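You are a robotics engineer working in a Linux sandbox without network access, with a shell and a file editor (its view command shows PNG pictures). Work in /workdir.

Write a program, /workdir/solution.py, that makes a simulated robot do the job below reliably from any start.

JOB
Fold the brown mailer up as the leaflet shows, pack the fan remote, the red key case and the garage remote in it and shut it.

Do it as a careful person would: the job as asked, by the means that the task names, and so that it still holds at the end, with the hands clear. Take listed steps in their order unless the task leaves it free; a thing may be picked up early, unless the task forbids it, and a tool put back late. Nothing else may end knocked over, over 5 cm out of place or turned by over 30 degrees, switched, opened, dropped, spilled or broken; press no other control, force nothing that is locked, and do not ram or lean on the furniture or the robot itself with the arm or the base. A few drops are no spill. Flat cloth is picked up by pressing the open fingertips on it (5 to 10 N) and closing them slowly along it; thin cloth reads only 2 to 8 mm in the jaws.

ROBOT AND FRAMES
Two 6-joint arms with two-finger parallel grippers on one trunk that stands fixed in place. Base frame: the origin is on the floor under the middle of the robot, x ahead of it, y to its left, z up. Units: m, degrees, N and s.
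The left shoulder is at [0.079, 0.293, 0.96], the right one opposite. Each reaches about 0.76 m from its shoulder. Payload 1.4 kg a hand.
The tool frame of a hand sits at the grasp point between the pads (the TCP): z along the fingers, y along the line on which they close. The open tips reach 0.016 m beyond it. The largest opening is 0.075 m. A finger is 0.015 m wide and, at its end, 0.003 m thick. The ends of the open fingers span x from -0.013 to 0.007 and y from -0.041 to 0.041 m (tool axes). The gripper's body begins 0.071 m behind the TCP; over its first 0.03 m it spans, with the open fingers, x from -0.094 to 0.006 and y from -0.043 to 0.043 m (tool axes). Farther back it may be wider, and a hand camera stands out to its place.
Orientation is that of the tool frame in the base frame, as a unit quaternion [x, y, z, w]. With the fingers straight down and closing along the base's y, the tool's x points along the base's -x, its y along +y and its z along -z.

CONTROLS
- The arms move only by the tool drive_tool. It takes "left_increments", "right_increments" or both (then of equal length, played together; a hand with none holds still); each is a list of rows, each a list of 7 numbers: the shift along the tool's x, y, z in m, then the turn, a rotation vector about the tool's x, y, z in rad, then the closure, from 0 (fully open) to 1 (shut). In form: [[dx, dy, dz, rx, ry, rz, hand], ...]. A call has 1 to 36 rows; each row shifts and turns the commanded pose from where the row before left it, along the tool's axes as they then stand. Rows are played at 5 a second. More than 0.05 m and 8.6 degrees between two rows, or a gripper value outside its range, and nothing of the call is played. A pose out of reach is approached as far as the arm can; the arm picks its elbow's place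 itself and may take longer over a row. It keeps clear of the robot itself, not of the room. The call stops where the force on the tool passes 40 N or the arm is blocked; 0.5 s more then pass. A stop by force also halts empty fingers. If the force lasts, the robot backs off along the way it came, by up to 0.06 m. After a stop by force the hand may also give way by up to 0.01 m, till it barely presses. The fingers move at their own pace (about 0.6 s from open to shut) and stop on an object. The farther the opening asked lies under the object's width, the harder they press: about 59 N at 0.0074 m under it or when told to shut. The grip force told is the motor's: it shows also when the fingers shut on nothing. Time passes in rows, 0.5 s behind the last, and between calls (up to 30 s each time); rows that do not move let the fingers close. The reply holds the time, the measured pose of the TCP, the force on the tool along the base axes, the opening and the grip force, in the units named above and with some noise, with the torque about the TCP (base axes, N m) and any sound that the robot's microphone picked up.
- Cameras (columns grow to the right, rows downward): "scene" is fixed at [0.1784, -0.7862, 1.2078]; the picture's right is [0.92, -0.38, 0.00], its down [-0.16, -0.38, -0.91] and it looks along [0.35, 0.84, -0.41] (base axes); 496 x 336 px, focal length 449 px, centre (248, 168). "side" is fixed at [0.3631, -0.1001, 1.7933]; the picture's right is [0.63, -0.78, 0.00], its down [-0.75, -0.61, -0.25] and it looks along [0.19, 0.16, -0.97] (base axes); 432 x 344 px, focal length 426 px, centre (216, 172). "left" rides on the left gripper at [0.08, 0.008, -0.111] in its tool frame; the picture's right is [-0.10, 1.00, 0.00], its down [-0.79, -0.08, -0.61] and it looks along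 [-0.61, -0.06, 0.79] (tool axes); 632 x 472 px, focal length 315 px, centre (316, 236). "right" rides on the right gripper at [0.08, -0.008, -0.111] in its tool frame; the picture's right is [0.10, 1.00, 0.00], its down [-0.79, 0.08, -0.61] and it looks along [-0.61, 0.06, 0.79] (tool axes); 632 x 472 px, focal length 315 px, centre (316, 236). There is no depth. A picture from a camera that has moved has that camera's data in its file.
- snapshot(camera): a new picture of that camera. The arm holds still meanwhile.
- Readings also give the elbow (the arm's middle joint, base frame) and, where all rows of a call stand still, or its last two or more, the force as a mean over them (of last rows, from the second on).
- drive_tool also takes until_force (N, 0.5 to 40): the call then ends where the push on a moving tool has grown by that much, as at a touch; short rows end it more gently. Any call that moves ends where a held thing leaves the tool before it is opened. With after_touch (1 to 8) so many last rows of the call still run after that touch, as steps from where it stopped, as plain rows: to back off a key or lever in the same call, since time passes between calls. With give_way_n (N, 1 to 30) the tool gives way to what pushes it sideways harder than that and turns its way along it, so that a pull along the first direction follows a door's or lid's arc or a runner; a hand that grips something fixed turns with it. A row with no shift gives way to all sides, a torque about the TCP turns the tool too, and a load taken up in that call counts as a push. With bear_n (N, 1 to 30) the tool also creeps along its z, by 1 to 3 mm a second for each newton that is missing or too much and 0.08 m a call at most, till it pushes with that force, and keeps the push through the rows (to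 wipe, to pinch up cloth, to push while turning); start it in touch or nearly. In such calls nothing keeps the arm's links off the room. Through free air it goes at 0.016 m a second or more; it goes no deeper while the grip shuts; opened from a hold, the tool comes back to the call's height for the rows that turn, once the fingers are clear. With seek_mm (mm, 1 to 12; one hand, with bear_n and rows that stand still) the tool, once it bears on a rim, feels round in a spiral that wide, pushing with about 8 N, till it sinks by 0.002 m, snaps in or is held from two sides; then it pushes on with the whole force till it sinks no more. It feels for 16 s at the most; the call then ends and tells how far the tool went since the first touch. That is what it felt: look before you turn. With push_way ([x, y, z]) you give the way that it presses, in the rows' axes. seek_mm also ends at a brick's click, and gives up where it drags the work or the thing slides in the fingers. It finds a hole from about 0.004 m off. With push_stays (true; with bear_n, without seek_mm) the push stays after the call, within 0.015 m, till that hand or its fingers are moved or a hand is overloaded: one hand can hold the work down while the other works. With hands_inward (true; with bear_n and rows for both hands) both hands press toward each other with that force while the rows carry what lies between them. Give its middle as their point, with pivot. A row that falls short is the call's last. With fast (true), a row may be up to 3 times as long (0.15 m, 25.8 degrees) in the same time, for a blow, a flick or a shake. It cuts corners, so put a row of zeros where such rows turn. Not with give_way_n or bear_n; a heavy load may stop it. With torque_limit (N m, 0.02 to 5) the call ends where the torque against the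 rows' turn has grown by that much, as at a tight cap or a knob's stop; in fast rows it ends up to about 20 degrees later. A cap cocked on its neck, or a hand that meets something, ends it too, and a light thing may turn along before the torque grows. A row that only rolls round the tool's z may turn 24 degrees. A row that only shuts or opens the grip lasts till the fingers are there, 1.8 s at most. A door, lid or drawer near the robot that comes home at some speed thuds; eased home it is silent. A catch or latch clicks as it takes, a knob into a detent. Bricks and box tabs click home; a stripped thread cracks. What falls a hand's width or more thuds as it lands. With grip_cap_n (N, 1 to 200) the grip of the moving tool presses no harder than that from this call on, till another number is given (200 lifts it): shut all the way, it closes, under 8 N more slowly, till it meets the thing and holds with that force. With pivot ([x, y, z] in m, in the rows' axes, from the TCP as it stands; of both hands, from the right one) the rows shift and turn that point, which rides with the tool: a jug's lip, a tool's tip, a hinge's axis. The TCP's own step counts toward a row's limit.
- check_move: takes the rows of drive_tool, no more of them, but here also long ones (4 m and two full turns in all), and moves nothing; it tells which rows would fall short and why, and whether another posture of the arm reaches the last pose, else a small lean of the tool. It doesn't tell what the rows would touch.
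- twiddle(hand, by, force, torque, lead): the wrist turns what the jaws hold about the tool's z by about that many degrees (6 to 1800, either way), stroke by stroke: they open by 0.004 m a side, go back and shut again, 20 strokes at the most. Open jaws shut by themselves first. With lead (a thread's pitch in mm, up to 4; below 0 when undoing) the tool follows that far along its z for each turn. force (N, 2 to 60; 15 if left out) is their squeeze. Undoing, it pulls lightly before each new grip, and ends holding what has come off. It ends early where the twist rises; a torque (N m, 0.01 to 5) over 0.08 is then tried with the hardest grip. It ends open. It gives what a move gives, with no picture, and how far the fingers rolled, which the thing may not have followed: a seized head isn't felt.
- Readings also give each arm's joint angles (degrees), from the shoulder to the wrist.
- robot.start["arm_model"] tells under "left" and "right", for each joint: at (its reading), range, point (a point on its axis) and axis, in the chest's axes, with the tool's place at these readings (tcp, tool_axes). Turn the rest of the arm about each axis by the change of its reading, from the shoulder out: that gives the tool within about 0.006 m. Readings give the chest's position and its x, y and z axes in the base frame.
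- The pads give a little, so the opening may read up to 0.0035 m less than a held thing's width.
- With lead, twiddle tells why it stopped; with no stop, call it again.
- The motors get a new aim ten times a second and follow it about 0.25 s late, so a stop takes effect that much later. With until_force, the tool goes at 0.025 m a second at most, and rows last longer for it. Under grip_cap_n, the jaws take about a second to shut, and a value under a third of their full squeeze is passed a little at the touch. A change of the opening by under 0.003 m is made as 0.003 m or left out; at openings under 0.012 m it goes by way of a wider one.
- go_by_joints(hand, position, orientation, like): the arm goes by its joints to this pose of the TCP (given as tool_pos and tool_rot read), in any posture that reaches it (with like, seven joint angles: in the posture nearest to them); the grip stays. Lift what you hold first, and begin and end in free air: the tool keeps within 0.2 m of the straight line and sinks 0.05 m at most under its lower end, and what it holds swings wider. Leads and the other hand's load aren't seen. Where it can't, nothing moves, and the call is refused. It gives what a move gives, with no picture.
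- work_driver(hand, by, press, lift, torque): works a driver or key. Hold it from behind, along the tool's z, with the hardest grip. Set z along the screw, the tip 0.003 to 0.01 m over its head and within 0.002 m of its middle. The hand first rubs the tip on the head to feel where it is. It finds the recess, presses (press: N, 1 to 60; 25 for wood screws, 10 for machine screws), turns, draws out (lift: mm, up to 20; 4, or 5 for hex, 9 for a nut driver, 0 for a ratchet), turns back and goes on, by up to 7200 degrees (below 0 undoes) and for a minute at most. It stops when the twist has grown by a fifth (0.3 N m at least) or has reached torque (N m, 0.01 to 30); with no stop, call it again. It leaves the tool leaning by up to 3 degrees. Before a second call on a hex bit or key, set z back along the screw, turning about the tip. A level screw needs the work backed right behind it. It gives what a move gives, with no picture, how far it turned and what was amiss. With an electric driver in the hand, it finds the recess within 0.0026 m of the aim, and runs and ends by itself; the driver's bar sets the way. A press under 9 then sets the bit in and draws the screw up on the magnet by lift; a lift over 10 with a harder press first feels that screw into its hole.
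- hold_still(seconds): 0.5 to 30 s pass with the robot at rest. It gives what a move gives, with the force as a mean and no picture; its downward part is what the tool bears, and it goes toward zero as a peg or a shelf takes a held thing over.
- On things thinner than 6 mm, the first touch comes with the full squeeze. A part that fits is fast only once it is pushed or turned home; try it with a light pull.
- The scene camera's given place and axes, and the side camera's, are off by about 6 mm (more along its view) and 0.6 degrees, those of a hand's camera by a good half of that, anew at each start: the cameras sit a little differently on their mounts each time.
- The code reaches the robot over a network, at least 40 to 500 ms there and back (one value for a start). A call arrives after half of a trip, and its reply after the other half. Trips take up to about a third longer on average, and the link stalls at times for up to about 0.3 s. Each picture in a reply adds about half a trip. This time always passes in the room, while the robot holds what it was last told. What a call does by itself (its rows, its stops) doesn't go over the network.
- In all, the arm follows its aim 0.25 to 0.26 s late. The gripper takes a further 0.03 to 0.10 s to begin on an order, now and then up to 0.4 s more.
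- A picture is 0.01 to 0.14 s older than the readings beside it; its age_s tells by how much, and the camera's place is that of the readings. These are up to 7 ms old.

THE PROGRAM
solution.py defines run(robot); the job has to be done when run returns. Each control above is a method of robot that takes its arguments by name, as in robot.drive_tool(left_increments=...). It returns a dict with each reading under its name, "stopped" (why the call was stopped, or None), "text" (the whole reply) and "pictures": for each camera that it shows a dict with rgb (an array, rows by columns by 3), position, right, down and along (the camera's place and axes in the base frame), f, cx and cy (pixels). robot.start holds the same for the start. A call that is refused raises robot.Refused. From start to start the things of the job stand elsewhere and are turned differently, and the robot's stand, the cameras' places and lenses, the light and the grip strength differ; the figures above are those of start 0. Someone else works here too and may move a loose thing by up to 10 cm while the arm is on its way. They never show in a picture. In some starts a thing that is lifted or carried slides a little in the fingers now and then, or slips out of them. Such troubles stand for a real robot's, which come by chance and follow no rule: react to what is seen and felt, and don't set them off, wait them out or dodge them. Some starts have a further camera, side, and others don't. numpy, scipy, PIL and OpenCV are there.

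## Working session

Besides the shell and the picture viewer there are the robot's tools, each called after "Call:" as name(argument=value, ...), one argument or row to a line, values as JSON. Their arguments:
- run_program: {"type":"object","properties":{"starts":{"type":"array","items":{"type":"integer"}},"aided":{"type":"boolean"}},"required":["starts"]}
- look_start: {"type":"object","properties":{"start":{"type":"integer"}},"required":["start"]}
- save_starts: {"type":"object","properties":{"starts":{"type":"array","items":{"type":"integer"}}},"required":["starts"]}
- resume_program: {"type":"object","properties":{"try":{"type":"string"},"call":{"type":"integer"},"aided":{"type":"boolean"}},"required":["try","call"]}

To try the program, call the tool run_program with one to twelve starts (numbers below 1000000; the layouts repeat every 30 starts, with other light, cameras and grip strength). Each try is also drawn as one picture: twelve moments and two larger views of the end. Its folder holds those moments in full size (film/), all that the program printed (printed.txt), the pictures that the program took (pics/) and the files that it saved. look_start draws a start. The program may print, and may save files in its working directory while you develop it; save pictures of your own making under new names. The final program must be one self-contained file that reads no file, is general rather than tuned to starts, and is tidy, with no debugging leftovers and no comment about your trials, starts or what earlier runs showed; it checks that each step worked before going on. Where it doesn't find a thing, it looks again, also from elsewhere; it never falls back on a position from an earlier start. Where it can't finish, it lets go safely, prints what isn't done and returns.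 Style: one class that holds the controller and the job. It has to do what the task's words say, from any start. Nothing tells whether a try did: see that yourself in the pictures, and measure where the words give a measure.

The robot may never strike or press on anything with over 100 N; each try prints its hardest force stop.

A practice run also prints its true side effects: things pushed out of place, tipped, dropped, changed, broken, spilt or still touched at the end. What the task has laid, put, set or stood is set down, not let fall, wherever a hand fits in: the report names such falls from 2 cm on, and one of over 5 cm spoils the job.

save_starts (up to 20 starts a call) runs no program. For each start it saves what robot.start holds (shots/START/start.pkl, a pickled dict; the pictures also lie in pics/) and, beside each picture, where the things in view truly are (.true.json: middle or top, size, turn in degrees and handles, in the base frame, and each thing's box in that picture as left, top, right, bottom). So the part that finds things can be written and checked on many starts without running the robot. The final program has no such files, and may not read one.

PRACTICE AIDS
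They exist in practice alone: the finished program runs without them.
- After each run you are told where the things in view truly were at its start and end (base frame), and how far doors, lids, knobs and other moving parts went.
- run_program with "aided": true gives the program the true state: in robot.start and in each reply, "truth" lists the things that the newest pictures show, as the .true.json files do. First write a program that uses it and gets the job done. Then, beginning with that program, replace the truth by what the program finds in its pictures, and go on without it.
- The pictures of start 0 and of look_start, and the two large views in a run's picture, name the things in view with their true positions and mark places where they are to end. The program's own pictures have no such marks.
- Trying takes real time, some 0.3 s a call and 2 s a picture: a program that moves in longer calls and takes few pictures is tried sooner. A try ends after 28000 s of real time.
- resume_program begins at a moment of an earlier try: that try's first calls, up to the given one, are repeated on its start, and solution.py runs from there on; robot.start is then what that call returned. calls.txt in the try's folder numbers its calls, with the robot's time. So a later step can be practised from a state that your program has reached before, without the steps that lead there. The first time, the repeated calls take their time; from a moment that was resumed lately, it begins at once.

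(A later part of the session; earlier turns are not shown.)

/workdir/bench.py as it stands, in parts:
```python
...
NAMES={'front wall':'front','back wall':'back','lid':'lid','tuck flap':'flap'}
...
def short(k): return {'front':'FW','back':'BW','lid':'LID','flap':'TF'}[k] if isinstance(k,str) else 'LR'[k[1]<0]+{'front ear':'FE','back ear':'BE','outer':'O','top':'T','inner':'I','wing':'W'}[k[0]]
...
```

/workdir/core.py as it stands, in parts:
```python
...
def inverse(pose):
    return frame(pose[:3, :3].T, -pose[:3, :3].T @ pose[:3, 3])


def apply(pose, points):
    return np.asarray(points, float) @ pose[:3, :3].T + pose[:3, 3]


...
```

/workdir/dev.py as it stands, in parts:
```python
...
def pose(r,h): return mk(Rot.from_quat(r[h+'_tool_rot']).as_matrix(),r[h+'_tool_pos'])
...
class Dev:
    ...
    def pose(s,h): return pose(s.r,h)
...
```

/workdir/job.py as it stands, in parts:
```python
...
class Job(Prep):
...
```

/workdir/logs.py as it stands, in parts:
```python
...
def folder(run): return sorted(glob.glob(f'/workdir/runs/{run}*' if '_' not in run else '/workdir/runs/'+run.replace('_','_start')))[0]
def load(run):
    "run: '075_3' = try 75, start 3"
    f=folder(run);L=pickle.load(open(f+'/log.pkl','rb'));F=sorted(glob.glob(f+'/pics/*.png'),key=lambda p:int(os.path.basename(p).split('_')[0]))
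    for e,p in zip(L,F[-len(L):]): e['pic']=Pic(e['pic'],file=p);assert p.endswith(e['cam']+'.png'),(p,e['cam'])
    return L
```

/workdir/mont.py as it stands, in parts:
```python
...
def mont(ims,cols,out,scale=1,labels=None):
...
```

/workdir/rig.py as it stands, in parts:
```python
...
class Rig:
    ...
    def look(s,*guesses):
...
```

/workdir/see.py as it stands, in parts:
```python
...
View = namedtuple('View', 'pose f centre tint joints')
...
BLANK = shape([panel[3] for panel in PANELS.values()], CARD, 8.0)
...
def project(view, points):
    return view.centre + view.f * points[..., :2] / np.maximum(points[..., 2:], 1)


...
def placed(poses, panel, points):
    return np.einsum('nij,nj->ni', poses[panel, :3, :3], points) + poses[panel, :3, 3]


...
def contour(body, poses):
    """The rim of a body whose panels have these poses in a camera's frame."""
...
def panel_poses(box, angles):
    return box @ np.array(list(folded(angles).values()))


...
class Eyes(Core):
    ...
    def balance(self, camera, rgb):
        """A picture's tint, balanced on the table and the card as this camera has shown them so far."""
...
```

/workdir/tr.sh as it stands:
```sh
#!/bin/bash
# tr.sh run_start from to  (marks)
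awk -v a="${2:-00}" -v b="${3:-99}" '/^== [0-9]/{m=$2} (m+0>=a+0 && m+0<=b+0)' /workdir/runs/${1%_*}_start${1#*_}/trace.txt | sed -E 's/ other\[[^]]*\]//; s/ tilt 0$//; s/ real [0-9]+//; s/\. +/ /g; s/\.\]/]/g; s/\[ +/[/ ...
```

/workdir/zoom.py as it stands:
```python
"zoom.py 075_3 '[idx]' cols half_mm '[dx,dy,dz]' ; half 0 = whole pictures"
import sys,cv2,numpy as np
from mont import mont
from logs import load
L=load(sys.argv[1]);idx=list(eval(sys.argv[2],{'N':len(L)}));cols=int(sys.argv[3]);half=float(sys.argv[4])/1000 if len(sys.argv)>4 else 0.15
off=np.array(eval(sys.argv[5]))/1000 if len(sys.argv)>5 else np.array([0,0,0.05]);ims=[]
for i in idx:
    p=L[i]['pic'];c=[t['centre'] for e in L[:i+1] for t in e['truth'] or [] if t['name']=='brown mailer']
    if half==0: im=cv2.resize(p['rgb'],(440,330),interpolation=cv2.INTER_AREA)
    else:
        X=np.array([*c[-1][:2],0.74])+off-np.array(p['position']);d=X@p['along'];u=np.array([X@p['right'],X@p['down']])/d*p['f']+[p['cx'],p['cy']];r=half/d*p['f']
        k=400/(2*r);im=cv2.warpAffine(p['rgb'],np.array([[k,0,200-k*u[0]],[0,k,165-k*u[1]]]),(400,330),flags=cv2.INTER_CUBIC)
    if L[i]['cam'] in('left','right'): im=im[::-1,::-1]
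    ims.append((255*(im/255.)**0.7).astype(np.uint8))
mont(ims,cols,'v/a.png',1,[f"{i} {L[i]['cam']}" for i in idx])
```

```bash
cd /workdir && cat logs.py mont.py; cat t_track.py | head -40; grep -n "def park" -A22 prep.py; grep -n "def retreat" -A22 prep.py; W=150 ./tr.sh 095_13 33 33 | tail -1;  W=150 ./tr.sh 095_0 19 21
```

```text
import pickle,glob,cv2,os
class Pic(dict):
    def __missing__(s,k): return cv2.imread(s['file'])[:,:,::-1].copy()
def folder(run): return sorted(glob.glob(f'/workdir/runs/{run}*' if '_' not in run else '/workdir/runs/'+run.replace('_','_start')))[0]
def load(run):
    "run: '075_3' = try 75, start 3"
    f=folder(run);L=pickle.load(open(f+'/log.pkl','rb'));F=sorted(glob.glob(f+'/pics/*.png'),key=lambda p:int(os.path.basename(p).split('_')[0]))
    for e,p in zip(L,F[-len(L):]): e['pic']=Pic(e['pic'],file=p);assert p.endswith(e['cam']+'.png'),(p,e['cam'])
    return L
import sys,pickle,numpy as np,cv2
def mont(ims,cols,out,scale=1,labels=None):
    h=max(i.shape[0] for i in ims);w=max(i.shape[1] for i in ims)
    rows=(len(ims)+cols-1)//cols;W=np.zeros((rows*h,cols*w,3),np.uint8)
    for k,i in enumerate(ims):
        i=np.ascontiguousarray(i).copy()
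        if labels: cv2.putText(i,str(labels[k]),(4,16),0,0.5,(255,255,0),1,cv2.LINE_AA)
        W[k//cols*h:k//cols*h+i.shape[0],k%cols*w:k%cols*w+i.shape[1]]=i
    if scale!=1: W=cv2.resize(W,None,fx=scale,fy=scale,interpolation=cv2.INTER_CUBIC if scale>1 else cv2.INTER_AREA)
    cv2.imwrite(out,W[:,:,::-1])
if __name__=='__main__':
    import glob
    run=glob.glob(f'runs/{int(sys.argv[1]):03d}_*')[0];L=pickle.load(open(run+'/log.pkl','rb'))
    idx=eval(sys.argv[2],{'N':len(L),'L':L}) if len(sys.argv)>2 else range(len(L));idx=list(idx)
    cols=int(sys.argv[3]) if len(sys.argv)>3 else 3;sc=float(sys.argv[4]) if len(sys.argv)>4 else 1
    ims=[L[i]['pic']['rgb'][::-1,::-1] if L[i]['cam'] in('left','right') else L[i]['pic']['rgb'] for i in idx]
    mont(ims,cols,'v/a.png',sc,[f"{i} {L[i]['cam']} {L[i]['tag']}" for i in idx])
from t_find import *
import pickle,glob
from bench import NAMES,showang,short
s,tr=load(3);e=Eyes();e.casts={};t=tr['brown mailer'];true=frame(rz(t['yaw']+90),[*1000*np.array(t['centre'][:2]),TABLE]);CAM={}
for c in('side','scene'):
    v=e.view(c,s['pictures'][c]);im=[colours(v,'mailer')];m,_=search(BLANK,[v],im,true@FLAT,true[:3,3],30,np.arange(-4,5,2),6)
    x,C,f=fit(BLANK,[v],im,lambda x:[inverse(v.pose@nudge(x))@m@true@FLAT],[8,8,15,0.8,0.8,0.8],(12,8,6,6));CAM[c]=inverse(m)@v.pose@nudge(x)
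def cases(runs):
    for r in runs:
        L=pickle.load(open(glob.glob(f'runs/{r:03d}_*/log.pkl')[0],'rb'));A={k:0. for k in PANELS if k!='floor'}
        for l in L[::-1]: A.update({NAMES[t['name'][13:]]:t['now'] for t in l['truth'] if 'now' in t and t['name'][13:] in NAMES})
        for i in range(len(L)):
            a={NAMES[t['name'][13:]]:t['now'] for l in L[max(0,i-1):i+1] for t in l['truth'] if 'now' in t and t['name'][13:] in NAMES};A.update(a)
            if i and L[i]['cam']=='scene' and L[i-1]['cam']=='side':
                m=[t for l in L[i-1:i+1] for t in l['truth'] if t['name']=='brown mailer']
                if m and m[0]['tilt']<3: yield r,i,L[i-1:i+1],frame(rz(m[0]['yaw']+90),[*1000*np.array(m[0]['centre'][:2]),TABLE]),dict(A),a
def draw(v,rgb,poses,half=230,size=400):
    c=apply(inverse(v.pose),poses[0,:3,3]+[20,0,50]);u=project(v,c);k=size/2/(half*v.f/c[2]);M=np.array([[k,0,size/2-k*u[0]],[0,k,size*0.4-k*u[1]]])
    im=cv2.warpAffine(rgb,M,(size,int(size*0.8)),flags=cv2.INTER_CUBIC);local=inverse(v.pose)@poses;rim=contour(BLANK,local)
    for p,b in zip(project(v,placed(local,rim.panel,rim.points))@M[:,:2].T+M[:,2],rim.backed): cv2.circle(im,(int(p[0]*8),int(p[1]*8)),8,(0,255,255) if b else (255,0,0),-1,cv2.LINE_AA,3)
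    return im
if __name__=='__main__':
    rng=np.random.default_rng(0);ims=[];E=[]
    for n,(r,i,ls,box,A,seen) in enumerate(cases(eval(sys.argv[1]))):
        if n%int(sys.argv[2]): continue
        views=[e.view(l['cam'],l['pic'])._replace(pose=CAM[l['cam']]) for l in ls];images=[colours(v,'mailer') for v in views]
        moved=[k for k in A if abs(A[k])>5];exp=[moved[j] for j in rng.permutation(len(moved))[:2]]
        e.angles={k:A[k]+rng.normal()*(4 if k in SAGGING else 2)*(k in moved) for k in A};t0=time.time()
        sc,b,a=e.follow(views,images,box@slide(rng.normal(size=3)*[4,4,1.5]),{k:A[k]+rng.normal()*12 for k in exp});d=inverse(box)@b
        E.append([*d[:2,3],heading_of(d)])
        print(r,i,f'{sc:.0f}',d[:2,3],f'{heading_of(d):.1f}',' '.join(f"{'*'*(k in exp)}{short(k)}{A[k]:.0f}{a[k]-A[k]:+.0f}" for k in seen if abs(a[k]-A[k])>4 or k in exp),f'{time.time()-t0:.1f}s')
        if len(ims)<12: ims+=[draw(v,l['pic']['rgb'],e.panels(b,a)) for v,l in zip(views,ls)]
    print(np.mean(E,0),np.std(E,0));mont(ims,4,'v/a.png')
246:    def park(self):
247-        """Bring both hands up and out of the way, to where they see the mailer."""
248-        with suppress(RuntimeError):
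249-            self.travel({side: [raised(self.aim[side], max(0, 130 - self.where(side)[2])),
250-                                aim_in(WORKPLACE, (-60, side * 230, 170), facing(-45 * side, 10), OPEN)] for side in SIDES}, grip_cap_n=200)
251-        self.relax([side for side in SIDES if apart(self.command[side], self.read_pose(side))[0] > 18])
252-
253-    def retreat(self):
254-        """After a mishap: put back what a hand carries, let go of the card and back off."""
255-        for side in SIDES:
256-            self.take_over(side)
257-            with suppress(RuntimeError):
258-                if side in self.taken_from:
259-                    here, back = self.aim[side]._replace(width=0), self.taken_from[side]
260-                    height = max(26, here.pose[2, 3] - back.pose[2, 3], 85 * (np.abs(self.where(side)[:2]).max() < 130))
261-                    self.carry(side, [raised(here, back.pose[2, 3] + height - here.pose[2, 3]), raised(back, height)])
262-                    self.set_down(side, back)
263-            with suppress(RuntimeError):
264-                opened = self.aim[side]._replace(width=min(OPEN, self.read_width(side) + 16))
265-                self.move({side: [opened] * 3 + [backed(opened, 35 * (self.where(side)[2] < 100))]}, step=12)
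266-
267-    # ---- bringing the blank to where the hands can fold it --------------------------------------
268-
253:    def retreat(self):
254-        """After a mishap: put back what a hand carries, let go of the card and back off."""
255-        for side in SIDES:
256-            self.take_over(side)
257-            with suppress(RuntimeError):
258-                if side in self.taken_from:
259-                    here, back = self.aim[side]._replace(width=0), self.taken_from[side]
260-                    height = max(26, here.pose[2, 3] - back.pose[2, 3], 85 * (np.abs(self.where(side)[:2]).max() < 130))
261-                    self.carry(side, [raised(here, back.pose[2, 3] + height - here.pose[2, 3]), raised(back, height)])
262-                    self.set_down(side, back)
263-            with suppress(RuntimeError):
264-                opened = self.aim[side]._replace(width=min(OPEN, self.read_width(side) + 16))
265-                self.move({side: [opened] * 3 + [backed(opened, 35 * (self.where(side)[2] < 100))]}, step=12)
266-
267-    # ---- bringing the blank to where the hands can fold it --------------------------------------
268-
269-    def choose_site(self):
270-        """Square in front of the robot: the floor on the table, the lid clear of what stands behind it.
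271-
272-        The front wall's edge lies well on the table or well beyond it, so that a finger can get at it.
273-        """
274-        strip, x = np.abs(GRID[0, :, 1] + 15) < 70, GRID[:, 0, 0]
275-        edge = x[self.table[:, strip].all(1).argmax()]
 826 [346] t1586 q371 [388 11] -7 TF76(+9) LT74(+16) LI105(-15) RT81(+9) RI99(-9) *RW28(+53) | err [-0.6 -0 ] -0.8
== 19 pack red key case call 468
 472 hover red key case 89 0.6 -0.3 | err [1.8 -1.6] -0.4
 481 held red key case 42 [8.3 -0.8] 0
 494 [207] t799 q316 [404 -15] 1 RT82(+8) RI97(-7) | err [0.6 -1 ] -0.4
 496 inbox red key case 3168 ############........................ | err [12.6 3.4] -0.8
== 20 pack fan remote call 497
 501 hover fan remote 73 1.8 1.2 | err [0.5 -0.4] 1.2
 510 held fan remote 38 [6.6 -0.8] -0
 523 [216] t836 q298 [395 -10] 1 RT82(+8) RI97(-7) | err [0.7 -1 ] -0.2
 525 inbox fan remote 6046 ############..............########### | err [21.1 -6.1] 1.6
== 21 pack garage remote call 526
 530 hover garage remote 76 0.9 -0.5 | err [-1.2 3.3] 0.2
 539 held garage remote 28 [2.7 2.3] 8
 552 [225] t872 q301 [395 -10] 1 RT82(+8) RI97(-7) | err [0.8 -1 ] -0.2
 554 inbox garage remote 9139 #############.####################### | err [6.5 -5 ] 0.8
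```

```bash
cd /workdir && grep -h -E "hover|held|inbox" runs/09[345]_start*/trace.txt | grep -A2 -B1 held | grep -v "^--" | sed -E 's/ +/ /g; s/ (key case|remote)//; s/[#.]{20,}//' | paste - - - | cut -c1-190 | head -30; sed -n 150,245p prep.py
```

```text
 74 hover fan 72 2.5 -2.4 | err [1.5 2.4] -3.3	 STOP 178 stopped in row 6 (right hand): the held thing left the tool; the commanded pose is now the measured one	 42 hover fan 51 72.8 -1.5 | 
 56 hover fan 59 8.3 -0.7 | err [5.3 4.3] -0.2	 83 hover garage 96 0.7 1.8 | err [-0.5 4.4] 0.1	 STOP 154 stopped in row 10 (right hand): the held thing left the tool; the commanded pose is 
 46 hover red 60 1.1 0.7 | err [ 3.8 -2.6] 1.0	 STOP 400 stopped in row 4 (right hand): the held thing left the tool; the commanded pose is now the measured one	 STOP 401 stopped in row 1 (r
 STOP 403 stopped in row 6 (right hand): the held thing left the tool; the commanded pose is now the measured one	 41 hover fan 81 1.9 -0.1 | err [2.3 3.3] 0.5	 68 hover garage 44 5.2 -0.7 |
 STOP 382 stopped in row 2 (right hand): the held thing left the tool; the commanded pose is now the measured one	 52 hover fan 71 1.0 -0.7 | err [-0.4 1.2] -0.4	 STOP 132 stopped in row 7 (
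 42 hover fan 57 2.5 1.1 | err [1.1 0.5] 0.7	 66 hover garage 83 0.9 1.6 | err [-0.2 4.5] -0.5	 STOP 468 stopped in row 6 (right hand): the held thing left the tool; the commanded pose is no
 519 hover red 64 0.5 -0.7 | err [-0.6 -1.2] -1.1	 528 held red 36 [ 1.9 -0.4] 0	 543 inbox red 16 [ 10.7 -50.7 3. ] | err [9.1 2.2] -1.4
 548 hover fan 58 1.9 -1.5 | err [-0.9 3. ] -1.2	 557 held fan 38 [13. 0.5] 1	 572 inbox fan 0 [ 0.4 24.6 3. ] | err [15.5 -6.9] -0.4
 596 hover garage 58 1.9 -1.0 | err [-1.5 2.6] -1.3	 605 held garage 29 [9.6 4.4] 14	 620 inbox garage 11 [2.2 9.3 3. ] | err [10.1 -6.5] -0.3
 41 hover fan 45 1.0 0.3 | err [-1.1 -0.6] -0.9	 STOP 404 stopped in row 8 (right hand): the held thing left the tool; the commanded pose is now the measured one	 STOP 440 stopped in row 1 (
 471 hover red 84 1.6 -1.5 | err [ 0.4 -1.5] 0.2	 478 held red 35 [10. -0.2] 0	 493 inbox red 16 [ 8. -52. 3.] | err [14.4 7.1] -1.9
 498 hover fan 44 4.3 -0.5 | err [-1.8 2.4] -0.3	 505 held fan 39 [ 4.6 -0.2] 0	 518 inbox fan 0 [-0.5 22. 3. ] | err [ 7.2 -3.4] 0.7
 547 inbox fan 1 [ 4.3 11.6 3. ] | err [338.2 164.9] 80.3	 597 hover red 61 1.2 -1.4 | err [-0.2 -3.6] 0.2	 603 held red 12 [-0.3 0.4] 3
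 618 inbox red 13 [ 8.2 -51.6 3. ] | err [1. 1.4] -0.3	 623 hover fan 62 0.6 -0.5 | err [2.2 2.1] -0.1	 629 held fan 31 [-3.4 0.1] -0
 644 inbox fan 0 [28.4 16.9 3. ] | err [ 7. -5.5] -0.3	 668 hover garage 85 1.7 0.6 | err [-2.8 3.6] -1.1	 674 held garage 17 [3.5 3.4] 11
 688 inbox garage 9 [ 2.8 13.8 3. ] | err [ 5.5 -5.3] -0.5	 41 hover garage 98 1.0 -0.7 | err [-0.3 2.3] 2.1	 STOP 417 stopped in row 3 (right hand): the held thing left the tool; the comman
 STOP 419 stopped in row 7 (right hand): the held thing left the tool; the commanded pose is now the measured one	 472 hover red 89 0.6 -0.3 | err [ 1.8 -1.6] -0.4	 481 held red 42 [ 8.3 -0.
 496 inbox red 3168  | err [12.6 3.4] -0.8	 501 hover fan 73 1.8 1.2 | err [ 0.5 -0.4] 1.2	 510 held fan 38 [ 6.6 -0.8] -0
 525 inbox fan 6046  | err [21.1 -6.1] 1.6	 530 hover garage 76 0.9 -0.5 | err [-1.2 3.3] 0.2	 539 held garage 28 [2.7 2.3] 8
 554 inbox garage 9139  | err [ 6.5 -5. ] 0.8	 52 hover fan 72 1.1 -0.8 | err [-0.4 1.2] -0.4	 STOP 130 stopped in row 10 (right hand): the held thing left the tool; the commanded pose is no
 41 hover garage 99 2.6 -4.4 | err [1.6 5. ] -0.6	 274 hover garage 74 1.7 0.2 | err [0.4 2.6] -0.2	 605 hover red 88 1.1 0.0 | err [-1.7 -2.7] 0.0
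 614 held red 26 [-0.2 -2. ] -4	 629 inbox red 4029  | err [3.2 2.4] -0.8	 634 hover fan 98 1.2 0.3 | err [2.6 2.3] 0.3
 643 held fan 39 [ 3.2 -0.2] -0	 657 inbox fan 7123  | err [ 6.6 -5.2] 0.5	 662 hover garage 61 2.1 3.5 | err [0.5 3.3] -1.9
 671 held garage 28 [7.5 4. ] 12	 686 inbox garage 10739  | err [ 6.2 -4. ] 0.5	 41 hover fan 44 1.2 0.4 | err [-1.2 -0.7] -0.9
 STOP 419 stopped in row 5 (right hand): the held thing left the tool; the commanded pose is now the measured one	 STOP 424 stopped in row 3 (right hand): the held thing left the tool; the c
 475 hover red 89 2.4 2.0 | err [-3.3 -2.4] 0.2	 484 held red 21 [-4.5 -0.3] 0	 499 inbox red 3716  | err [-1.7 5.5] -0.4
 523 hover fan 48 2.7 -1.1 | err [-0. -2.] 0.2	 532 held fan 33 [12.4 -0.6] -1	 547 inbox fan 7111  | err [10.9 -6.3] 1.7
 553 hover garage 62 2.1 0.8 | err [-0.4 4.3] 1.5	 562 held garage 22 [3.8 4. ] 12	 577 inbox garage 11154  | err [ 2.7 -5.4] 0.7
 41 hover garage 54 1.3 1.1 | err [-5.2 3.4] -1.9		
        """The ways to take a thing that are within reach, the plainest first: (hand, thing's pose, hand's axes on it)."""
        pose, obstacle = self.things[name], self.mailer_rim()
        near = LEFT if pose[1, 3] > self.box[1, 3] else RIGHT
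        for skew, lean in slants:
            for side in (near, -near):
                ends = sorted((pose, pose @ frame(rz(180))), key=lambda end: abs(heading_of(end) + 25 * side))
                for end in ends:
                    for tilt in tilts:
                        hand = rz(skew) @ rx(lean) @ facing(0, tilt)
                        if self.within_reach(side, self.way_to(end, hand), obstacle):
                            yield side, end, hand

    @staticmethod
    def way_to(pose, hand, width=68.0):
        """The aims by which a hand comes to a thing at this pose."""
        grip = aim_in(pose, (0, 0, 5 + 14 * abs(hand[2, 1])), hand, width)
        return [raised(backed(grip, 30), 35), backed(grip, 30), grip]

    def locate(self, name):
        """Look for a thing where it was last, and then everywhere."""
        last = frame(self.things[name][:3, :3], (*self.things[name][:2, 3], TABLE))
        pose, found = self.find(name, self.views_of(last[:3, 3]), last, 120)
        if found < 22:
            return self.seek(name)
        self.things[name] = pose
        self.tell(f'locate {name} {pose[:2, 3]} {found:.0f}', name)

    def pick(self, name, side, pose, hand):
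        """Go to a thing, look whether it still lies there, and lift it a little."""
        way = self.way_to(pose, hand)
        self.travel({side: [raised(way[0], 45), way[0]]}, grip_cap_n=200)
        self.things[name], found = self.find(name, self.views_of(pose[:3, 3]), pose, 120)
        distance, angle = offset_between(pose, self.things[name])
        angle = (angle + 90) % 180 - 90
        self.tell(f'hover {name} {found:.0f} {distance:.1f} {angle:.1f}', name)
        if found < 22 or distance > 12 or abs(angle) > 12:
            raise RuntimeError(f'the {name} is not where it was')
        way = self.way_to(frame(pose[:3, :3] @ rz(angle), self.things[name][:3, 3]), hand)
        self.move({side: way[1:]}, step=12)
        self.settle(side)
        self.move({side: [way[2]._replace(width=0)] * 6}, grip_cap_n=25)
        if abs(self.read_width(side) - THINGS[name][1]) > 6:
            raise RuntimeError(f'the fingers missed the {name}')
        self.taken_from[side] = self.aim[side]
        self.carry(side, [raised(self.aim[side], 26)], 12)

    def carry(self, side, aims, step=25.0):
        """Move what a hand holds, as long as it holds it."""
        for aim in aims:
            self.move({side: aim}, step)
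            if self.read_width(side) < 30:
                self.taken_from.pop(side)
                raise RuntimeError('a thing slipped out of the fingers')

    def set_down(self, side, aim):
        """Lower what the hand holds to the aim, let go and back off."""
        self.carry(side, [raised(aim, 18)], 12)
        self.settle(side)
        opened = aim._replace(width=self.read_width(side) + 7)
        self.move({side: [aim, aim._replace(force=-3 * UP)]}, step=5)
        self.move({side: [opened] * 3})
        self.taken_from.pop(side)
        self.move({side: [backed(opened, 25), raised(backed(opened, 40), 70)]}, step=10)

    def spots(self, name, side, blocked):
        """Free places for a thing that suit this hand, the handiest first."""
        foot = self.chain[side]['points'][0]
        others = self.covered(self.box, [other for other in self.things if other != name])
        room = clearance((clearance(self.bare) > 8) & ~blocked & (clearance(~others) > 15))
        places = GRID[::2, ::2][room[::2, ::2] > 28]
        costs = np.abs(np.linalg.norm((places - foot)[:, :2], axis=1) - 420) + 0.4 * np.linalg.norm(places - self.things[name][:3, 3], axis=1)
        for place in places[np.argsort(costs)]:
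            outward = np.degrees(np.arctan2(*(place - foot)[1::-1]))
            for swing in (0, 30, -30):
                pose = frame(rz(outward + swing), place)
                if on_map(room, apply(pose, [(-26, 0, 0), (26, 0, 0)])).min() > 28:
                    yield pose
                    break

    def put_aside(self, name):
        """Move a thing to a free place, if possible one from which it can be packed."""
        blocked = self.room_needed() < 14
        for side, pose, hand in islice(self.grips(name, ALL_TILTS, SLANTS), 6):
            spots = [spot for spot in islice(self.spots(name, side, blocked), 0, 240, 6) if self.within_reach(side, self.way_to(spot, hand))]
            if spots:
                break
        else:
            raise RuntimeError(f'there is no way to move the {name}')
        spot = next((spot for spot in spots if self.within_reach(side, self.way_to(spot, facing(0, PACKING_TILTS[0])))), spots[0])
        self.tell(f'aside {name} {HAND[side]} {pose[:2, 3]} {heading_of(pose):.0f} -> {spot[:2, 3]} {heading_of(spot):.0f}')
        self.pick(name, side, pose, hand)
        aim = self.way_to(spot, hand, 0)[2]
        self.carry(side, [raised(aim, 26)])
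        self.set_down(side, aim)
        self.things[name] = spot
```

```bash
cd /workdir && python - <<'E'
from logs import load
for r,rng in (('095_0',range(200,226)),):
    L=load(r);print([(i,L[i]['cam'],L[i]['call']) for i in rng])
E
```

```text
[(200, 'side', 466), (201, 'left', 467), (202, 'right', 468), (203, 'scene', 470), (204, 'side', 471), (205, 'right', 472), (206, 'right', 481), (207, 'scene', 491), (208, 'side', 492), (209, 'left', 493), (210, 'right', 494), (211, 'right', 496), (212, 'scene', 499), (213, 'side', 500), (214, 'left', 501), (215, 'left', 510), (216, 'scene', 520), (217, 'side', 521), (218, 'left', 522), (219, 'right', 523), (220, 'right', 525), (221, 'scene', 528), (222, 'side', 529), (223, 'left', 530), (224, 'left', 539), (225, 'scene', 549)]
```

```bash
cd /workdir && python zoom.py 095_0 "[206,215,224,211,220,229]" 3 0
```

```text
(no output)
```

View /workdir/v/a.png

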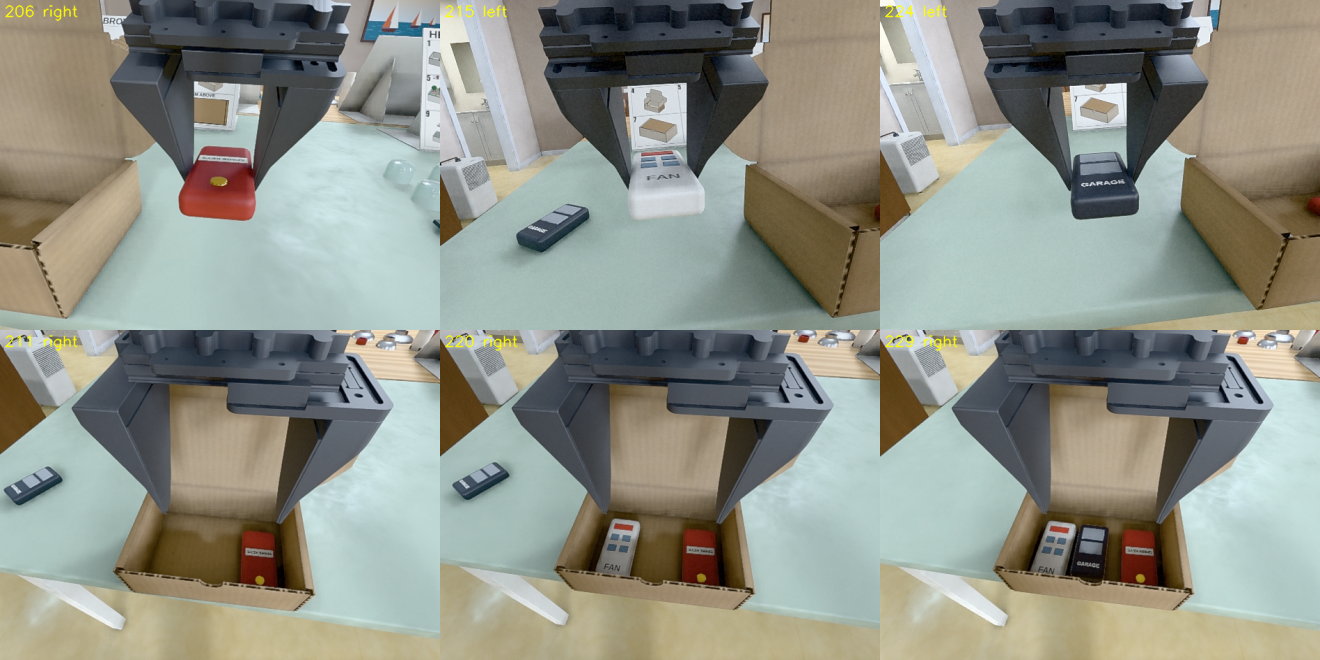

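```bash
cd /workdir && grep -n "TILTS\|SLANTS\|WORKPLACE =" prep.py | head -5; ls runs | tail -15 | tr '\n' ' '; ls runs/094_start9/pics | wc -l; nproc; cat > t_look.py <<'E'
"offline replay of recorded looks"
import sys,pickle,glob,time
from rig import *
from logs import load,folder
from mont import mont
def cases(run,want=None):
    L=load(run);f=folder(run);steps={l.split()[1]:' '.join(l.split()[2:4]).replace(' call','') for l in open(f+'/trace.txt') if l.startswith('==')};A={k:0. for k in PANELS if k!='floor'}
    for i,e in enumerate(L):
        A.update({NAMES[t['name'][13:]]:t['now'] for t in e['truth'] or [] if 'now' in t and t['name'][13:] in NAMES})
        k=e.get('look')
        if not k or not any(k['guesses']) or (want and not any(w in steps[e['tag']] for w in want)): continue
        d=Job.__new__(Job);d.__dict__.update(pickle.load(open(f"{f}/mark_{e['tag']}.pkl",'rb')));d.box,d.angles,d.locked=k['box'],dict(k['angles']),k['locked']
        es=L[k['first']:i+1];rgb=[x['pic']['rgb'] for x in es]
        V=[View(x['pose'],x['pic']['f'],np.array([x['pic']['cx'],x['pic']['cy']])-.5,d.balance(x['cam'],r),None) for x,r in zip(es,rgb)]
        d.V=V;d.rgb=rgb;d.cams=[x['cam'] for x in es];d.views_of=lambda p,d=d:d.V
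        yield f"{run} {e['tag']} {steps[e['tag']]}",d,k,dict(A)
def draw(v,rgb,poses,half=190,size=330):
    c=apply(inverse(v.pose),poses[0,:3,3]+[20,0,90]);u=project(v,c);k=size/2/(half*v.f/c[2]);M=np.array([[k,0,size/2-k*u[0]],[0,k,size*0.45-k*u[1]]])
    im=cv2.warpAffine(rgb,M,(size,int(size*0.9)),flags=cv2.INTER_CUBIC);local=inverse(v.pose)@poses;rim=contour(BLANK,local)
    for p,b in zip(project(v,placed(local,rim.panel,rim.points))@M[:,:2].T+M[:,2],rim.backed): cv2.circle(im,(int(p[0]*8),int(p[1]*8)),8,(0,255,255) if b else (255,0,0),-1,cv2.LINE_AA,3)
    return im[::-1,::-1] if v.pose[2,1]>0 else im
def one(a):
    out=[]
    for name,d,k,A in cases(*a[:2]):
        if len(a)>2 and a[2]: d.V=[v for v,c in zip(d.V,d.cams) if c!='side']
        q=d.look(*k['guesses']);named=[n for n in PANELS if any(n in g for g in k['guesses'])]
        out.append(f"{name} q{q:.0f} "+' '.join(f'{short(n)}{A[n]:.0f}({d.angles[n]-A[n]:+.0f})' for n in named))
    return out
if __name__=='__main__':
    ims=[]
    for spec in sys.argv[1:]:
        run,tag=spec.split(':')
        for name,d,k,A in cases(run,['wing','flap','lid']):
            if name.split()[1]==tag: print(name,d.cams);ims+=[draw(v,r,panel_poses(*k['after'])) for v,r in zip(d.V,d.rgb)]
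    mont(ims,4,'v/a.png')
E
python t_look.py 095_3:22 095_13:33 095_0:29
```

```text
3:WORKPLACE = frame(position=(390, 0, TABLE))
12:PACKING_TILTS = (30, 22, 37)
13:ALL_TILTS = (30, 20, 40, 10, 50, 58, 0, -10)
14:SLANTS = ((0, 0), (0, 10), (0, -10), (12, 10), (-12, -10), (12, -10), (-12, 10))
232:        for side, pose, hand in islice(self.grips(name, ALL_TILTS, SLANTS), 6):
093_start15 093_start21 093_start4 093_start6 094_start12 094_start15 094_start22 094_start3 094_start9 095_start0 095_start12 095_start13 095_start22 095_start3 095_start5 814
2
095_3 22 bend_flap ['scene', 'side', 'left', 'right']
095_13 33 crease_wing -1 ['scene', 'side', 'left', 'right']
095_0 29 shut_lid ['scene', 'side', 'left', 'right']
```

View /workdir/v/a.png

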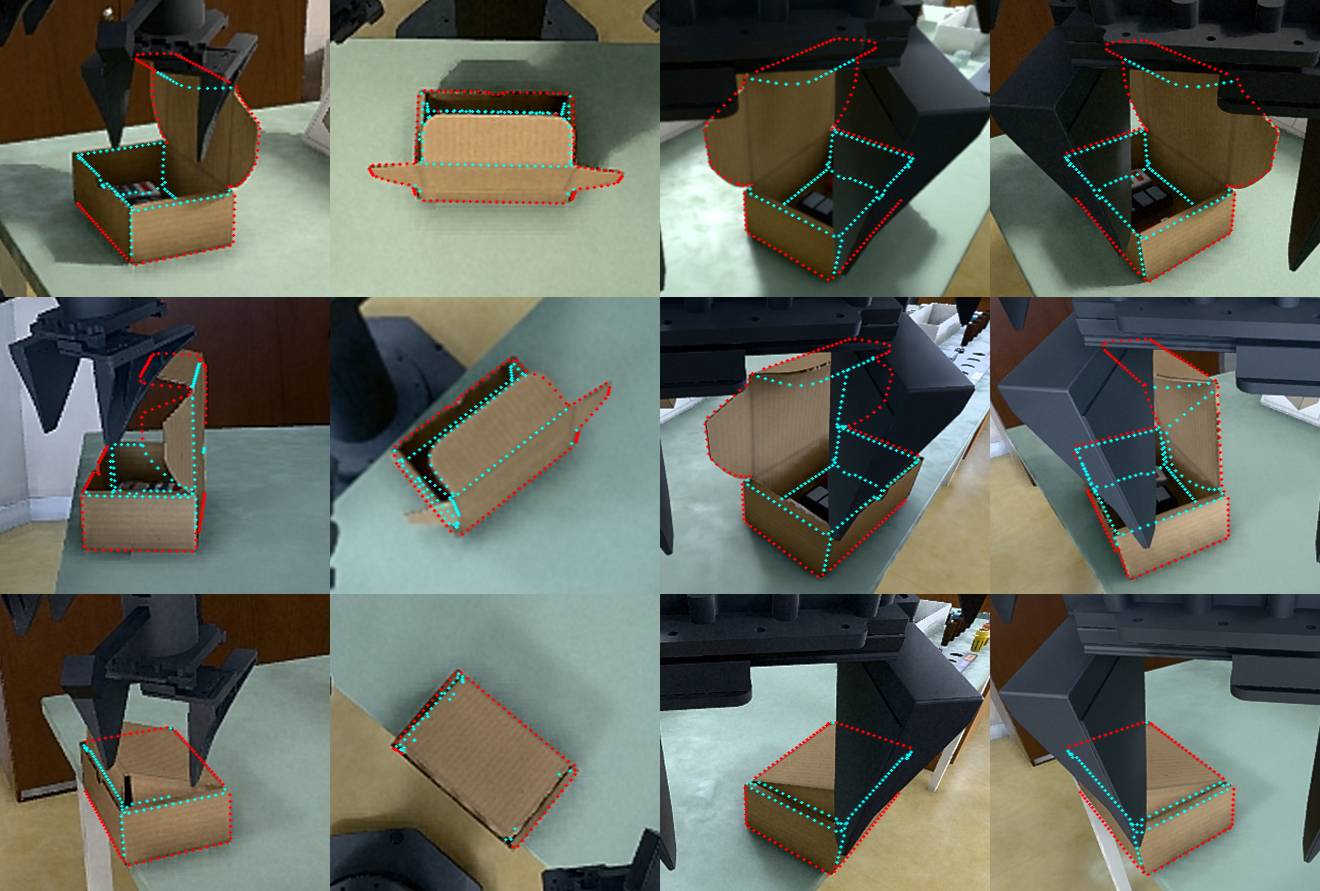

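```bash
cd /workdir && sed -n 1,148p prep.py; sed -n 275,323p prep.py; python - <<'E'
import pickle,glob,numpy as np
np.set_printoptions(precision=2,suppress=True)
P={}
for f in sorted(glob.glob('shots/*/start.pkl')):
    s=pickle.load(open(f,'rb'))
    for c,p in s['pictures'].items(): P.setdefault(c,[]).append([*p['position'],p['f']])
for c in('scene','side'):
    a=np.array(P[c]);print(c,len(a),np.percentile(a,[0,10,50,90,100],axis=0))
print(np.round(sorted(set(map(tuple,np.array(P['scene'])[:,:3].round(1)))),1).tolist())
E
```

```text
from see import *

WORKPLACE = frame(position=(390, 0, TABLE))
# Where the left hand goes to look, in the workplace's frame: x, y, z, heading, tilt, lean. The right hand mirrors it.
VIEWPOINTS = [(-70, 230, 170, -45, 10, 0), (-110, 160, 190, -30, 45, 35), (-110, 110, 130, 30, 25, -35),
              (-110, 230, 75, 30, -15, -35), (30, 160, 75, -30, -15, 0), (-40, 180, 75, -115, -15, 35),
              (110, 110, 75, -115, 25, 0), (-40, 160, 75, -90, 45, -35), (-40, 230, 75, -90, 45, 35),
              (110, 230, 75, -60, 45, 35)]
LOOKOUTS = [(-50, 250, 190, 0, 0, 0), (20, 170, 190, 35, 0, 0), (-20, 380, 170, -30, 10, 0)]
# How far an arm may be off: its joints' zeros, its camera's place and axes, its foot's place and lean.
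ARM_SPREAD = np.array([2.3] * 6 + [3.0] * 3 + [0.35] * 3 + [15.0] * 3 + [1.0] * 2)
PACKING_TILTS = (30, 22, 37)
ALL_TILTS = (30, 20, 40, 10, 50, 58, 0, -10)
SLANTS = ((0, 0), (0, 10), (0, -10), (12, 10), (-12, -10), (12, -10), (-12, 10))


def footprint(pose, outlines):
    """The cells of the table's grid that these outlines cover."""
    cells = np.zeros(GRID.shape[:2], np.uint8)
    for outline in outlines:
        corners = apply(pose, np.c_[outline, np.zeros(len(outline))])
        cv2.fillPoly(cells, [np.rint((corners - GRID[0, 0])[:, 1::-1] / CELL).astype(np.int32)], 1)
    return cells > 0


def oblong(x0, x1, y0, y1):
    return [(x0, y0), (x1, y0), (x1, y1), (x0, y1)]


def clearance(cells):
    return CELL * cv2.distanceTransform(cells.astype(np.uint8), cv2.DIST_L2, 5)


class Prep(Eyes):
    # ---- getting to know the arms and the table -------------------------------------------------

    def go_to_look(self, x, y, z, heading, tilt, lean):
        with suppress(RuntimeError):
            self.travel({side: aim_in(WORKPLACE, (x, side * y, z), rz(side * heading) @ rx(side * lean) @ facing(0, tilt), OPEN, point=TIP)
                         for side in SIDES})

    def sight(self, view, radius):
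        """Where a camera truly is, from how it sees the flat blank, and the covariance of that; None if it does not."""
        images, flat = [colours(view, 'mailer')], panel_poses(self.box, {})
        start = inverse(search(BLANK, [view], images, flat, self.box[:3, 3], radius, range(-8, 9, 2), 9)[0]) @ view.pose
        spread = [10, 10, 15, 1, 1, 1] if view.joints is None else [30, 30, 30, 5, 5, 5]
        x, covariance, found = fit(BLANK, [view], images, lambda x: [inverse(start @ nudge(x)) @ flat], spread,
                                   (28, 20, 14, 9, 6, 5, 5))
        self.tell(f'sight {found:.0f} {x}')
        return (start @ nudge(x), covariance) if found > 45 else None

    def fit_arm(self, side, sightings):
        """Set an arm's errors so that they explain where its camera was."""
        foot = frame(position=self.chain[side]['points'][0])
        noise = np.diag([1.2] * 3 + [0.25] * 3) ** 2
        weights = [np.linalg.inv(np.linalg.cholesky(2 * covariance + noise)) for _, _, covariance in sightings]

        def misses(x):
            errors = x * ARM_SPREAD
            self.offset[side], self.lens[HAND[side]] = np.radians(errors[:6]), nudge(errors[6:12])
            self.mount[side] = foot @ nudge(np.r_[errors[12:], 0]) @ inverse(foot)
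            gaps = [inverse(pose) @ self.true_pose(side, joints) @ self.holder[side] @ self.lens[HAND[side]]
                    for joints, pose, _ in sightings]
            return np.concatenate([x] + [weight @ np.r_[gap[:3, 3], np.degrees(rotvec(gap[:3, :3]))]
                                         for weight, gap in zip(weights, gaps)])

        result = misses(least_squares(misses, np.zeros(len(ARM_SPREAD)), loss='soft_l1', f_scale=2.0).x)
        self.aim[side] = self.aim[side]._replace(pose=self.true_pose(side, self.joints[side]))
        return np.sqrt(np.mean(result[len(ARM_SPREAD):] ** 2))

    def calibrate(self):
        """Find the blank, then correct all cameras and both arms on it. Returns the pictures, or None if it failed."""
        self.go_to_look(*VIEWPOINTS[0])
        views = [self.view(camera) for camera in self.fixed]
        self.box = self.find('mailer', views[-1:], frame(position=(430, 0, TABLE)), 280)[0]
        for camera, view in zip(self.fixed, views):
            sighting = self.sight(view, 45)
            if sighting is None:
                return None
            self.lens[camera] = self.lens[camera] @ inverse(view.pose) @ sighting[0]
        sightings, misfit, views = {side: [] for side in SIDES}, {}, []
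        for index, viewpoint in enumerate(VIEWPOINTS):
            if index:
                self.go_to_look(*viewpoint)
            for side in SIDES:
                view = self.view(HAND[side])
                sighting = self.sight(view, 54 if len(sightings[side]) < 3 else 27)
                if sighting is not None:
                    views.append(view._replace(pose=sighting[0]))
                    sightings[side].append((view.joints, *sighting))
                    misfit[side] = self.fit_arm(side, sightings[side])
        self.tell(f'misfit {misfit}')
        return views if all(len(sightings[side]) >= 7 and misfit[side] < 1.6 for side in SIDES) else None

    def survey(self):
        """Calibrate, map the table and find the things."""
        for camera, picture in self.robot.start['pictures'].items():
            self.balance(camera, picture['rgb'])
        for _ in range(3):
            earlier = self.calibrate()
            self.go_to_look(*LOOKOUTS[0])
            views = [self.view(camera) for camera in self.lens]
            if earlier and offset_between(self.box, self.find('mailer', views, self.box, 120)[0])[0] < 3:
                break
        else:
            raise RuntimeError('the mailer could not be made out')
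        earlier += [self.view(camera, self.robot.start['pictures'][camera]) for camera in self.fixed]
        tints = [pixels(colours(view, 'mailer'), project(view, apply(inverse(view.pose), GRID))) for view in views + earlier]
        bare = np.any([(tint[..., 1] > 0.6) & (tint[..., 2] > -0.5) for tint in tints], 0)
        bare = cv2.morphologyEx(bare.astype(np.uint8), cv2.MORPH_OPEN, np.ones((4, 4)))
        _, parts, sizes, _ = cv2.connectedComponentsWithStats(bare)
        self.bare = (bare > 0) & (sizes[parts, cv2.CC_STAT_AREA] > 600)
        self.table = cv2.fillConvexPoly(np.zeros_like(bare), cv2.convexHull(cv2.findNonZero(self.bare.astype(np.uint8))), 1) > 0
        self.open_table = clearance(clearance(clearance(~(self.bare | self.covered(self.box, []))) < 35) >= 35) > 10
        for name in THINGS:
            self.seek(name, views + earlier[-len(self.fixed):])
        self.bare |= self.table & (clearance(~self.covered(self.box, THINGS)) < 16)
        self.open_table &= self.bare

    def seek(self, name, views=()):
        """Search the whole table for a thing, from one lookout after another."""
        views = list(views)
        for index, lookout in enumerate(LOOKOUTS):
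            if index or not views:
                self.go_to_look(*lookout)
                views += [self.view(camera) for camera in self.lens]
            pose, found = self.find(name, views, frame(position=(480, 0, TABLE)), 500)
            self.tell(f'seek {name} {pose[:2, 3]} {found:.0f}')
            if found > (13 - 3.5 * index) * len(views):
                self.things[name] = pose
                return
        raise RuntimeError(f'the {name} was not found')

    def covered(self, box, names):
        """The cells under the mailer, were it at `box`, and under these things."""
        cells = np.zeros(GRID.shape[:2], bool)
        for pose, (_, _, _, outline) in zip(panel_poses(box, self.angles), PANELS.values()):
            cells |= footprint(pose, [outline])
        for name in names:
            length, width = THINGS[name]
            cells |= footprint(self.things[name], [oblong(-length / 2, length / 2, -width / 2, width / 2)])
        return cells

    # ---- moving the things ----------------------------------------------------------------------

    def mailer_rim(self):
        return placed(panel_poses(self.box, self.angles), BLANK.panel, BLANK.points)

        edge = x[self.table[:, strip].all(1).argmax()]
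        far = x[((self.bare[:, strip].mean(1) < 0.7) & (x > 600)).argmax()]
        best = min(range(386, 428, 2), key=lambda middle: abs(middle - 406) + 9 * max(0, edge + 62 - middle)
                   + 3 * max(0, middle + 293 - far) + 2 * max(0, 24 - abs(middle - 129 - edge)))
        self.tell(f'edge {edge} far {far} best {best}')
        return frame(position=(best, -15, TABLE))

    def room_needed(self):
        """Each cell's distance from where the mailer will pass on the way to its site and the fingers will work."""
        angle = heading_of(self.box)
        way = [frame(rz(angle), position) for position in np.linspace(self.box[:3, 3], self.site[:3, 3], 12)]
        way += [self.site @ frame(rz(turned)) for turned in np.linspace(angle, 0, 25)]
        fingers = [oblong(-55, 35, -280, 280), oblong(70, 175, -230, 0), oblong(-175, 0, -140, 0)]
        if ('outer', LEFT) in self.locked:
            fingers = [oblong(-120, 110, -150, 150)]
        return clearance(~np.any([footprint(self.site, fingers)] + [self.covered(box, []) for box in way], 0))

    def in_the_way(self):
        room = self.room_needed()
        return [name for name, (length, width) in THINGS.items() if name not in self.packed
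                and room[footprint(self.things[name], [oblong(-length / 2, length / 2, -width / 2, width / 2)])].min(initial=99) < 9]

    def drag(self):
        """Press two fingertips on the blank, slide it to its site and turn it as far as one stroke goes."""
        turned = np.clip(-1.2 * heading_of(self.box), -50, 50)
        middle = apply(self.box, (25, 0, 0))
        stops = [self.box, frame(self.box[:3, :3], self.site[:3, 3])]
        stops += [stops[1] @ frame(rz(angle)) for angle in np.linspace(0, turned, 2 + int(abs(turned) / 10))[1:]]
        paths = {}
        for side in SIDES:
            spot = apply(inverse(self.box), middle + rz(-turned / 2) @ (0, side * 125, 2))
            if self.angles['back'] > 8:
                spot = np.array([10, side * 135, 2])
            points = [apply(stop, spot) for stop in stops]

            def aim(point, force=(0, 0, 0)):
                reach = point - self.chain[side]['points'][0]
                tilt = np.interp(np.linalg.norm(reach[:2]), [400, 620], [15, 42])
                return aim_in(np.eye(4), point, facing(np.degrees(np.arctan2(reach[1], reach[0])), tilt), 0, force)

            paths[side] = [raised(aim(points[0]), 90), raised(aim(points[0]), 20), aim(points[0]), aim(points[0], -7 * UP)]
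                force = 4.5 * (b - a) / max(4, np.linalg.norm(b - a)) - 7 * UP
                paths[side] += [aim(a + 0.1 * (b - a), force), aim(b, force)]
            paths[side] += [paths[side][-1], aim(points[-1]), raised(aim(points[-1]), 50)]
        self.travel({side: path[:2] for side, path in paths.items()}, grip_cap_n=200)
        self.confirm()
        self.move({side: path[2:] for side, path in paths.items()}, step=9)
        self.box = stops[1] @ frame(rz(0.6 * turned))
scene 70 [[ -0.17  -1.25   1.03 384.6 ]
 [ -0.04  -0.92   1.07 423.09]
 [  0.12  -0.01   1.15 461.6 ]
 [  0.32   0.95   1.27 461.6 ]
 [  0.41   1.22   1.4  461.6 ]]
side 70 [[  0.04  -0.32   1.71 278.5 ]
 [  0.14  -0.19   1.74 327.87]
 [  0.25  -0.04   1.78 372.25]
 [  0.43   0.13   1.9  467.29]
 [  0.72   0.42   2.2  472.6 ]]
[[-0.2, 0.7, 1.3], [-0.1, -1.1, 1.4], [-0.1, -0.7, 1.1], [-0.1, 0.7, 1.1], [-0.1, 0.8, 1.2], [-0.1, 1.0, 1.2], [-0.1, 1.1, 1.2], [0.0, -1.3, 1.2], [0.0, -0.9, 1.1], [0.0, -0.9, 1.2], [0.0, -0.8, 1.1], [0.0, -0.8, 1.2], [0.0, 0.8, 1.1], [0.0, 0.8, 1.2], [0.0, 1.0, 1.3], [-0.0, 1.0, 1.4], [0.0, 1.1, 1.1], [0.1, -1.2, 1.3], [0.1, -0.9, 1.1], [0.1, -0.9, 1.2], [0.1, -0.8, 1.1], [0.1, -0.7, 1.0], [0.1, -0.7, 1.1], [0.1, 0.7, 1.1], [0.1, 0.7, 1.2], [0.1, 0.8, 1.1], [0.1, 0.8, 1.2], [0.2, -0.8, 1.1], [0.2, -0.8, 1.2], [0.2, -0.7, 1.1], [0.2, -0.7, 1.3], [0.2, 0.7, 1.3], [0.2, 0.8, 1.1], [0.2, 0.8, 1.2], [0.2, 0.9, 1.1], [0.2, 0.9, 1.2], [0.2, 1.2, 1.2], [0.3, -1.1, 1.2], [0.3, -0.9, 1.1], [0.3, -0.9, 1.2], [0.3, -0.8, 1.1], [0.3, 0.7, 1.1], [0.3, 0.8, 1.0], [0.3, 0.8, 1.1], [0.3, 0.8, 1.2], [0.3, 0.9, 1.2], [0.4, -1.0, 1.1], [0.4, -0.8, 1.1], [0.4, -0.7, 1.2], [0.4, 0.9, 1.2]]
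```

```bash
cd /workdir && grep -n "def spheres" -A22 bench.py | cut -c1-260; cat t_one.py t_dry2.py
```

```text
12:def spheres(c,side,q,width):
13-    T,P,A=c.forward(side,q);w=width/2
14-    S=[(P[2]+(P[3]-P[2])*t,22,'fore') for t in np.linspace(0,0.9,8)]+[(P[3],53,'w1'),(P[4]+A[4]*side*28,37,'w2')]
15-    L=[((-44,0,z),27,'roll') for z in np.linspace(-210,-100,5)]+[((x,y,-80),9,'plate') for x in np.linspace(-85.5,-2.5,5) for y in np.linspace(-41,41,5)]
16-    for s in(-1,1): L+=[((-3,s*w,5),8,'tip'),((-36,s*(w+17),-45),11,'fing')]
17-    L+=[((90,8*side,-112),16,'cam'),((30,8*side,-115),8,'boom')]
18-    S+=[(apply(T,p),r,n) for p,r,n in L]
19-    return np.array([s[0] for s in S]),np.array([s[1] for s in S]),[s[2] for s in S]
20-def hand_points(side,width):
21-    P=[];N=[]
22-    for f in(-1,1):
23-        for t in np.linspace(0.15,1,10):
24-            for u in np.linspace(0,1,5):
25-                for v in(0,1): P.append([4-u*(12+67*t),f*(width/2+v*(3+23*t)),16-76*t]);N.append(f'fing{f:+d}')
26-    for x in np.linspace(-94,6,8):
27-        for y in np.linspace(-43,43,7):
28-            for z in(-71,-100): P.append([x,y,z]);N.append('plate')
29-    for z in np.linspace(-100,-200,6):
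30-        for a in np.arange(0,6.28,0.7): P.append([-44+29*np.cos(a),29*np.sin(a),z]);N.append('motor')
31-    for x in np.linspace(6,80,8): P.append([x,8*side,-115]);N.append('boom')
32-    for d in np.r_[np.eye(3),-np.eye(3)]: P.append(np.array([88,8*side,-114])+12*d);N.append('cam')
33-    return np.array(P),N
34-def panel_gap(P,angles):
"t_one.py step 'angles' '[(x0,y0,yaw)]' [touch]"
from t_dry2 import *
for p in eval(sys.argv[3]):
    d=dry_job(*p,sys.argv[4] if len(sys.argv)>4 else True);d.quiet=('.',);d.angles.update(eval(sys.argv[2]));print(p);eval('d.'+sys.argv[1])
from rig import *
import io,contextlib
def dry_job(x0=385,y0=-15,yaw=0,mode=True,things=None):
    d=make(Job,Fake(3),dry=mode);d.site=d.box=frame(rz(yaw),(x0,y0,TABLE));d.site=d.box.copy();d.bare=(GRID[...,0]>250)&(GRID[...,0]<720)&(np.abs(GRID[...,1])<440)
    d.things=things or {'red key case':frame(rz(20),(480,-300,TABLE)),'fan remote':frame(rz(-37),(500,250,TABLE)),'garage remote':frame(rz(0),(420,350,TABLE))}
    d.in_the_way=lambda:[]
    d.park();return d
if __name__=='__main__':
    d=dry_job(*eval(sys.argv[1]));d.quiet=('.',);d.work()
```

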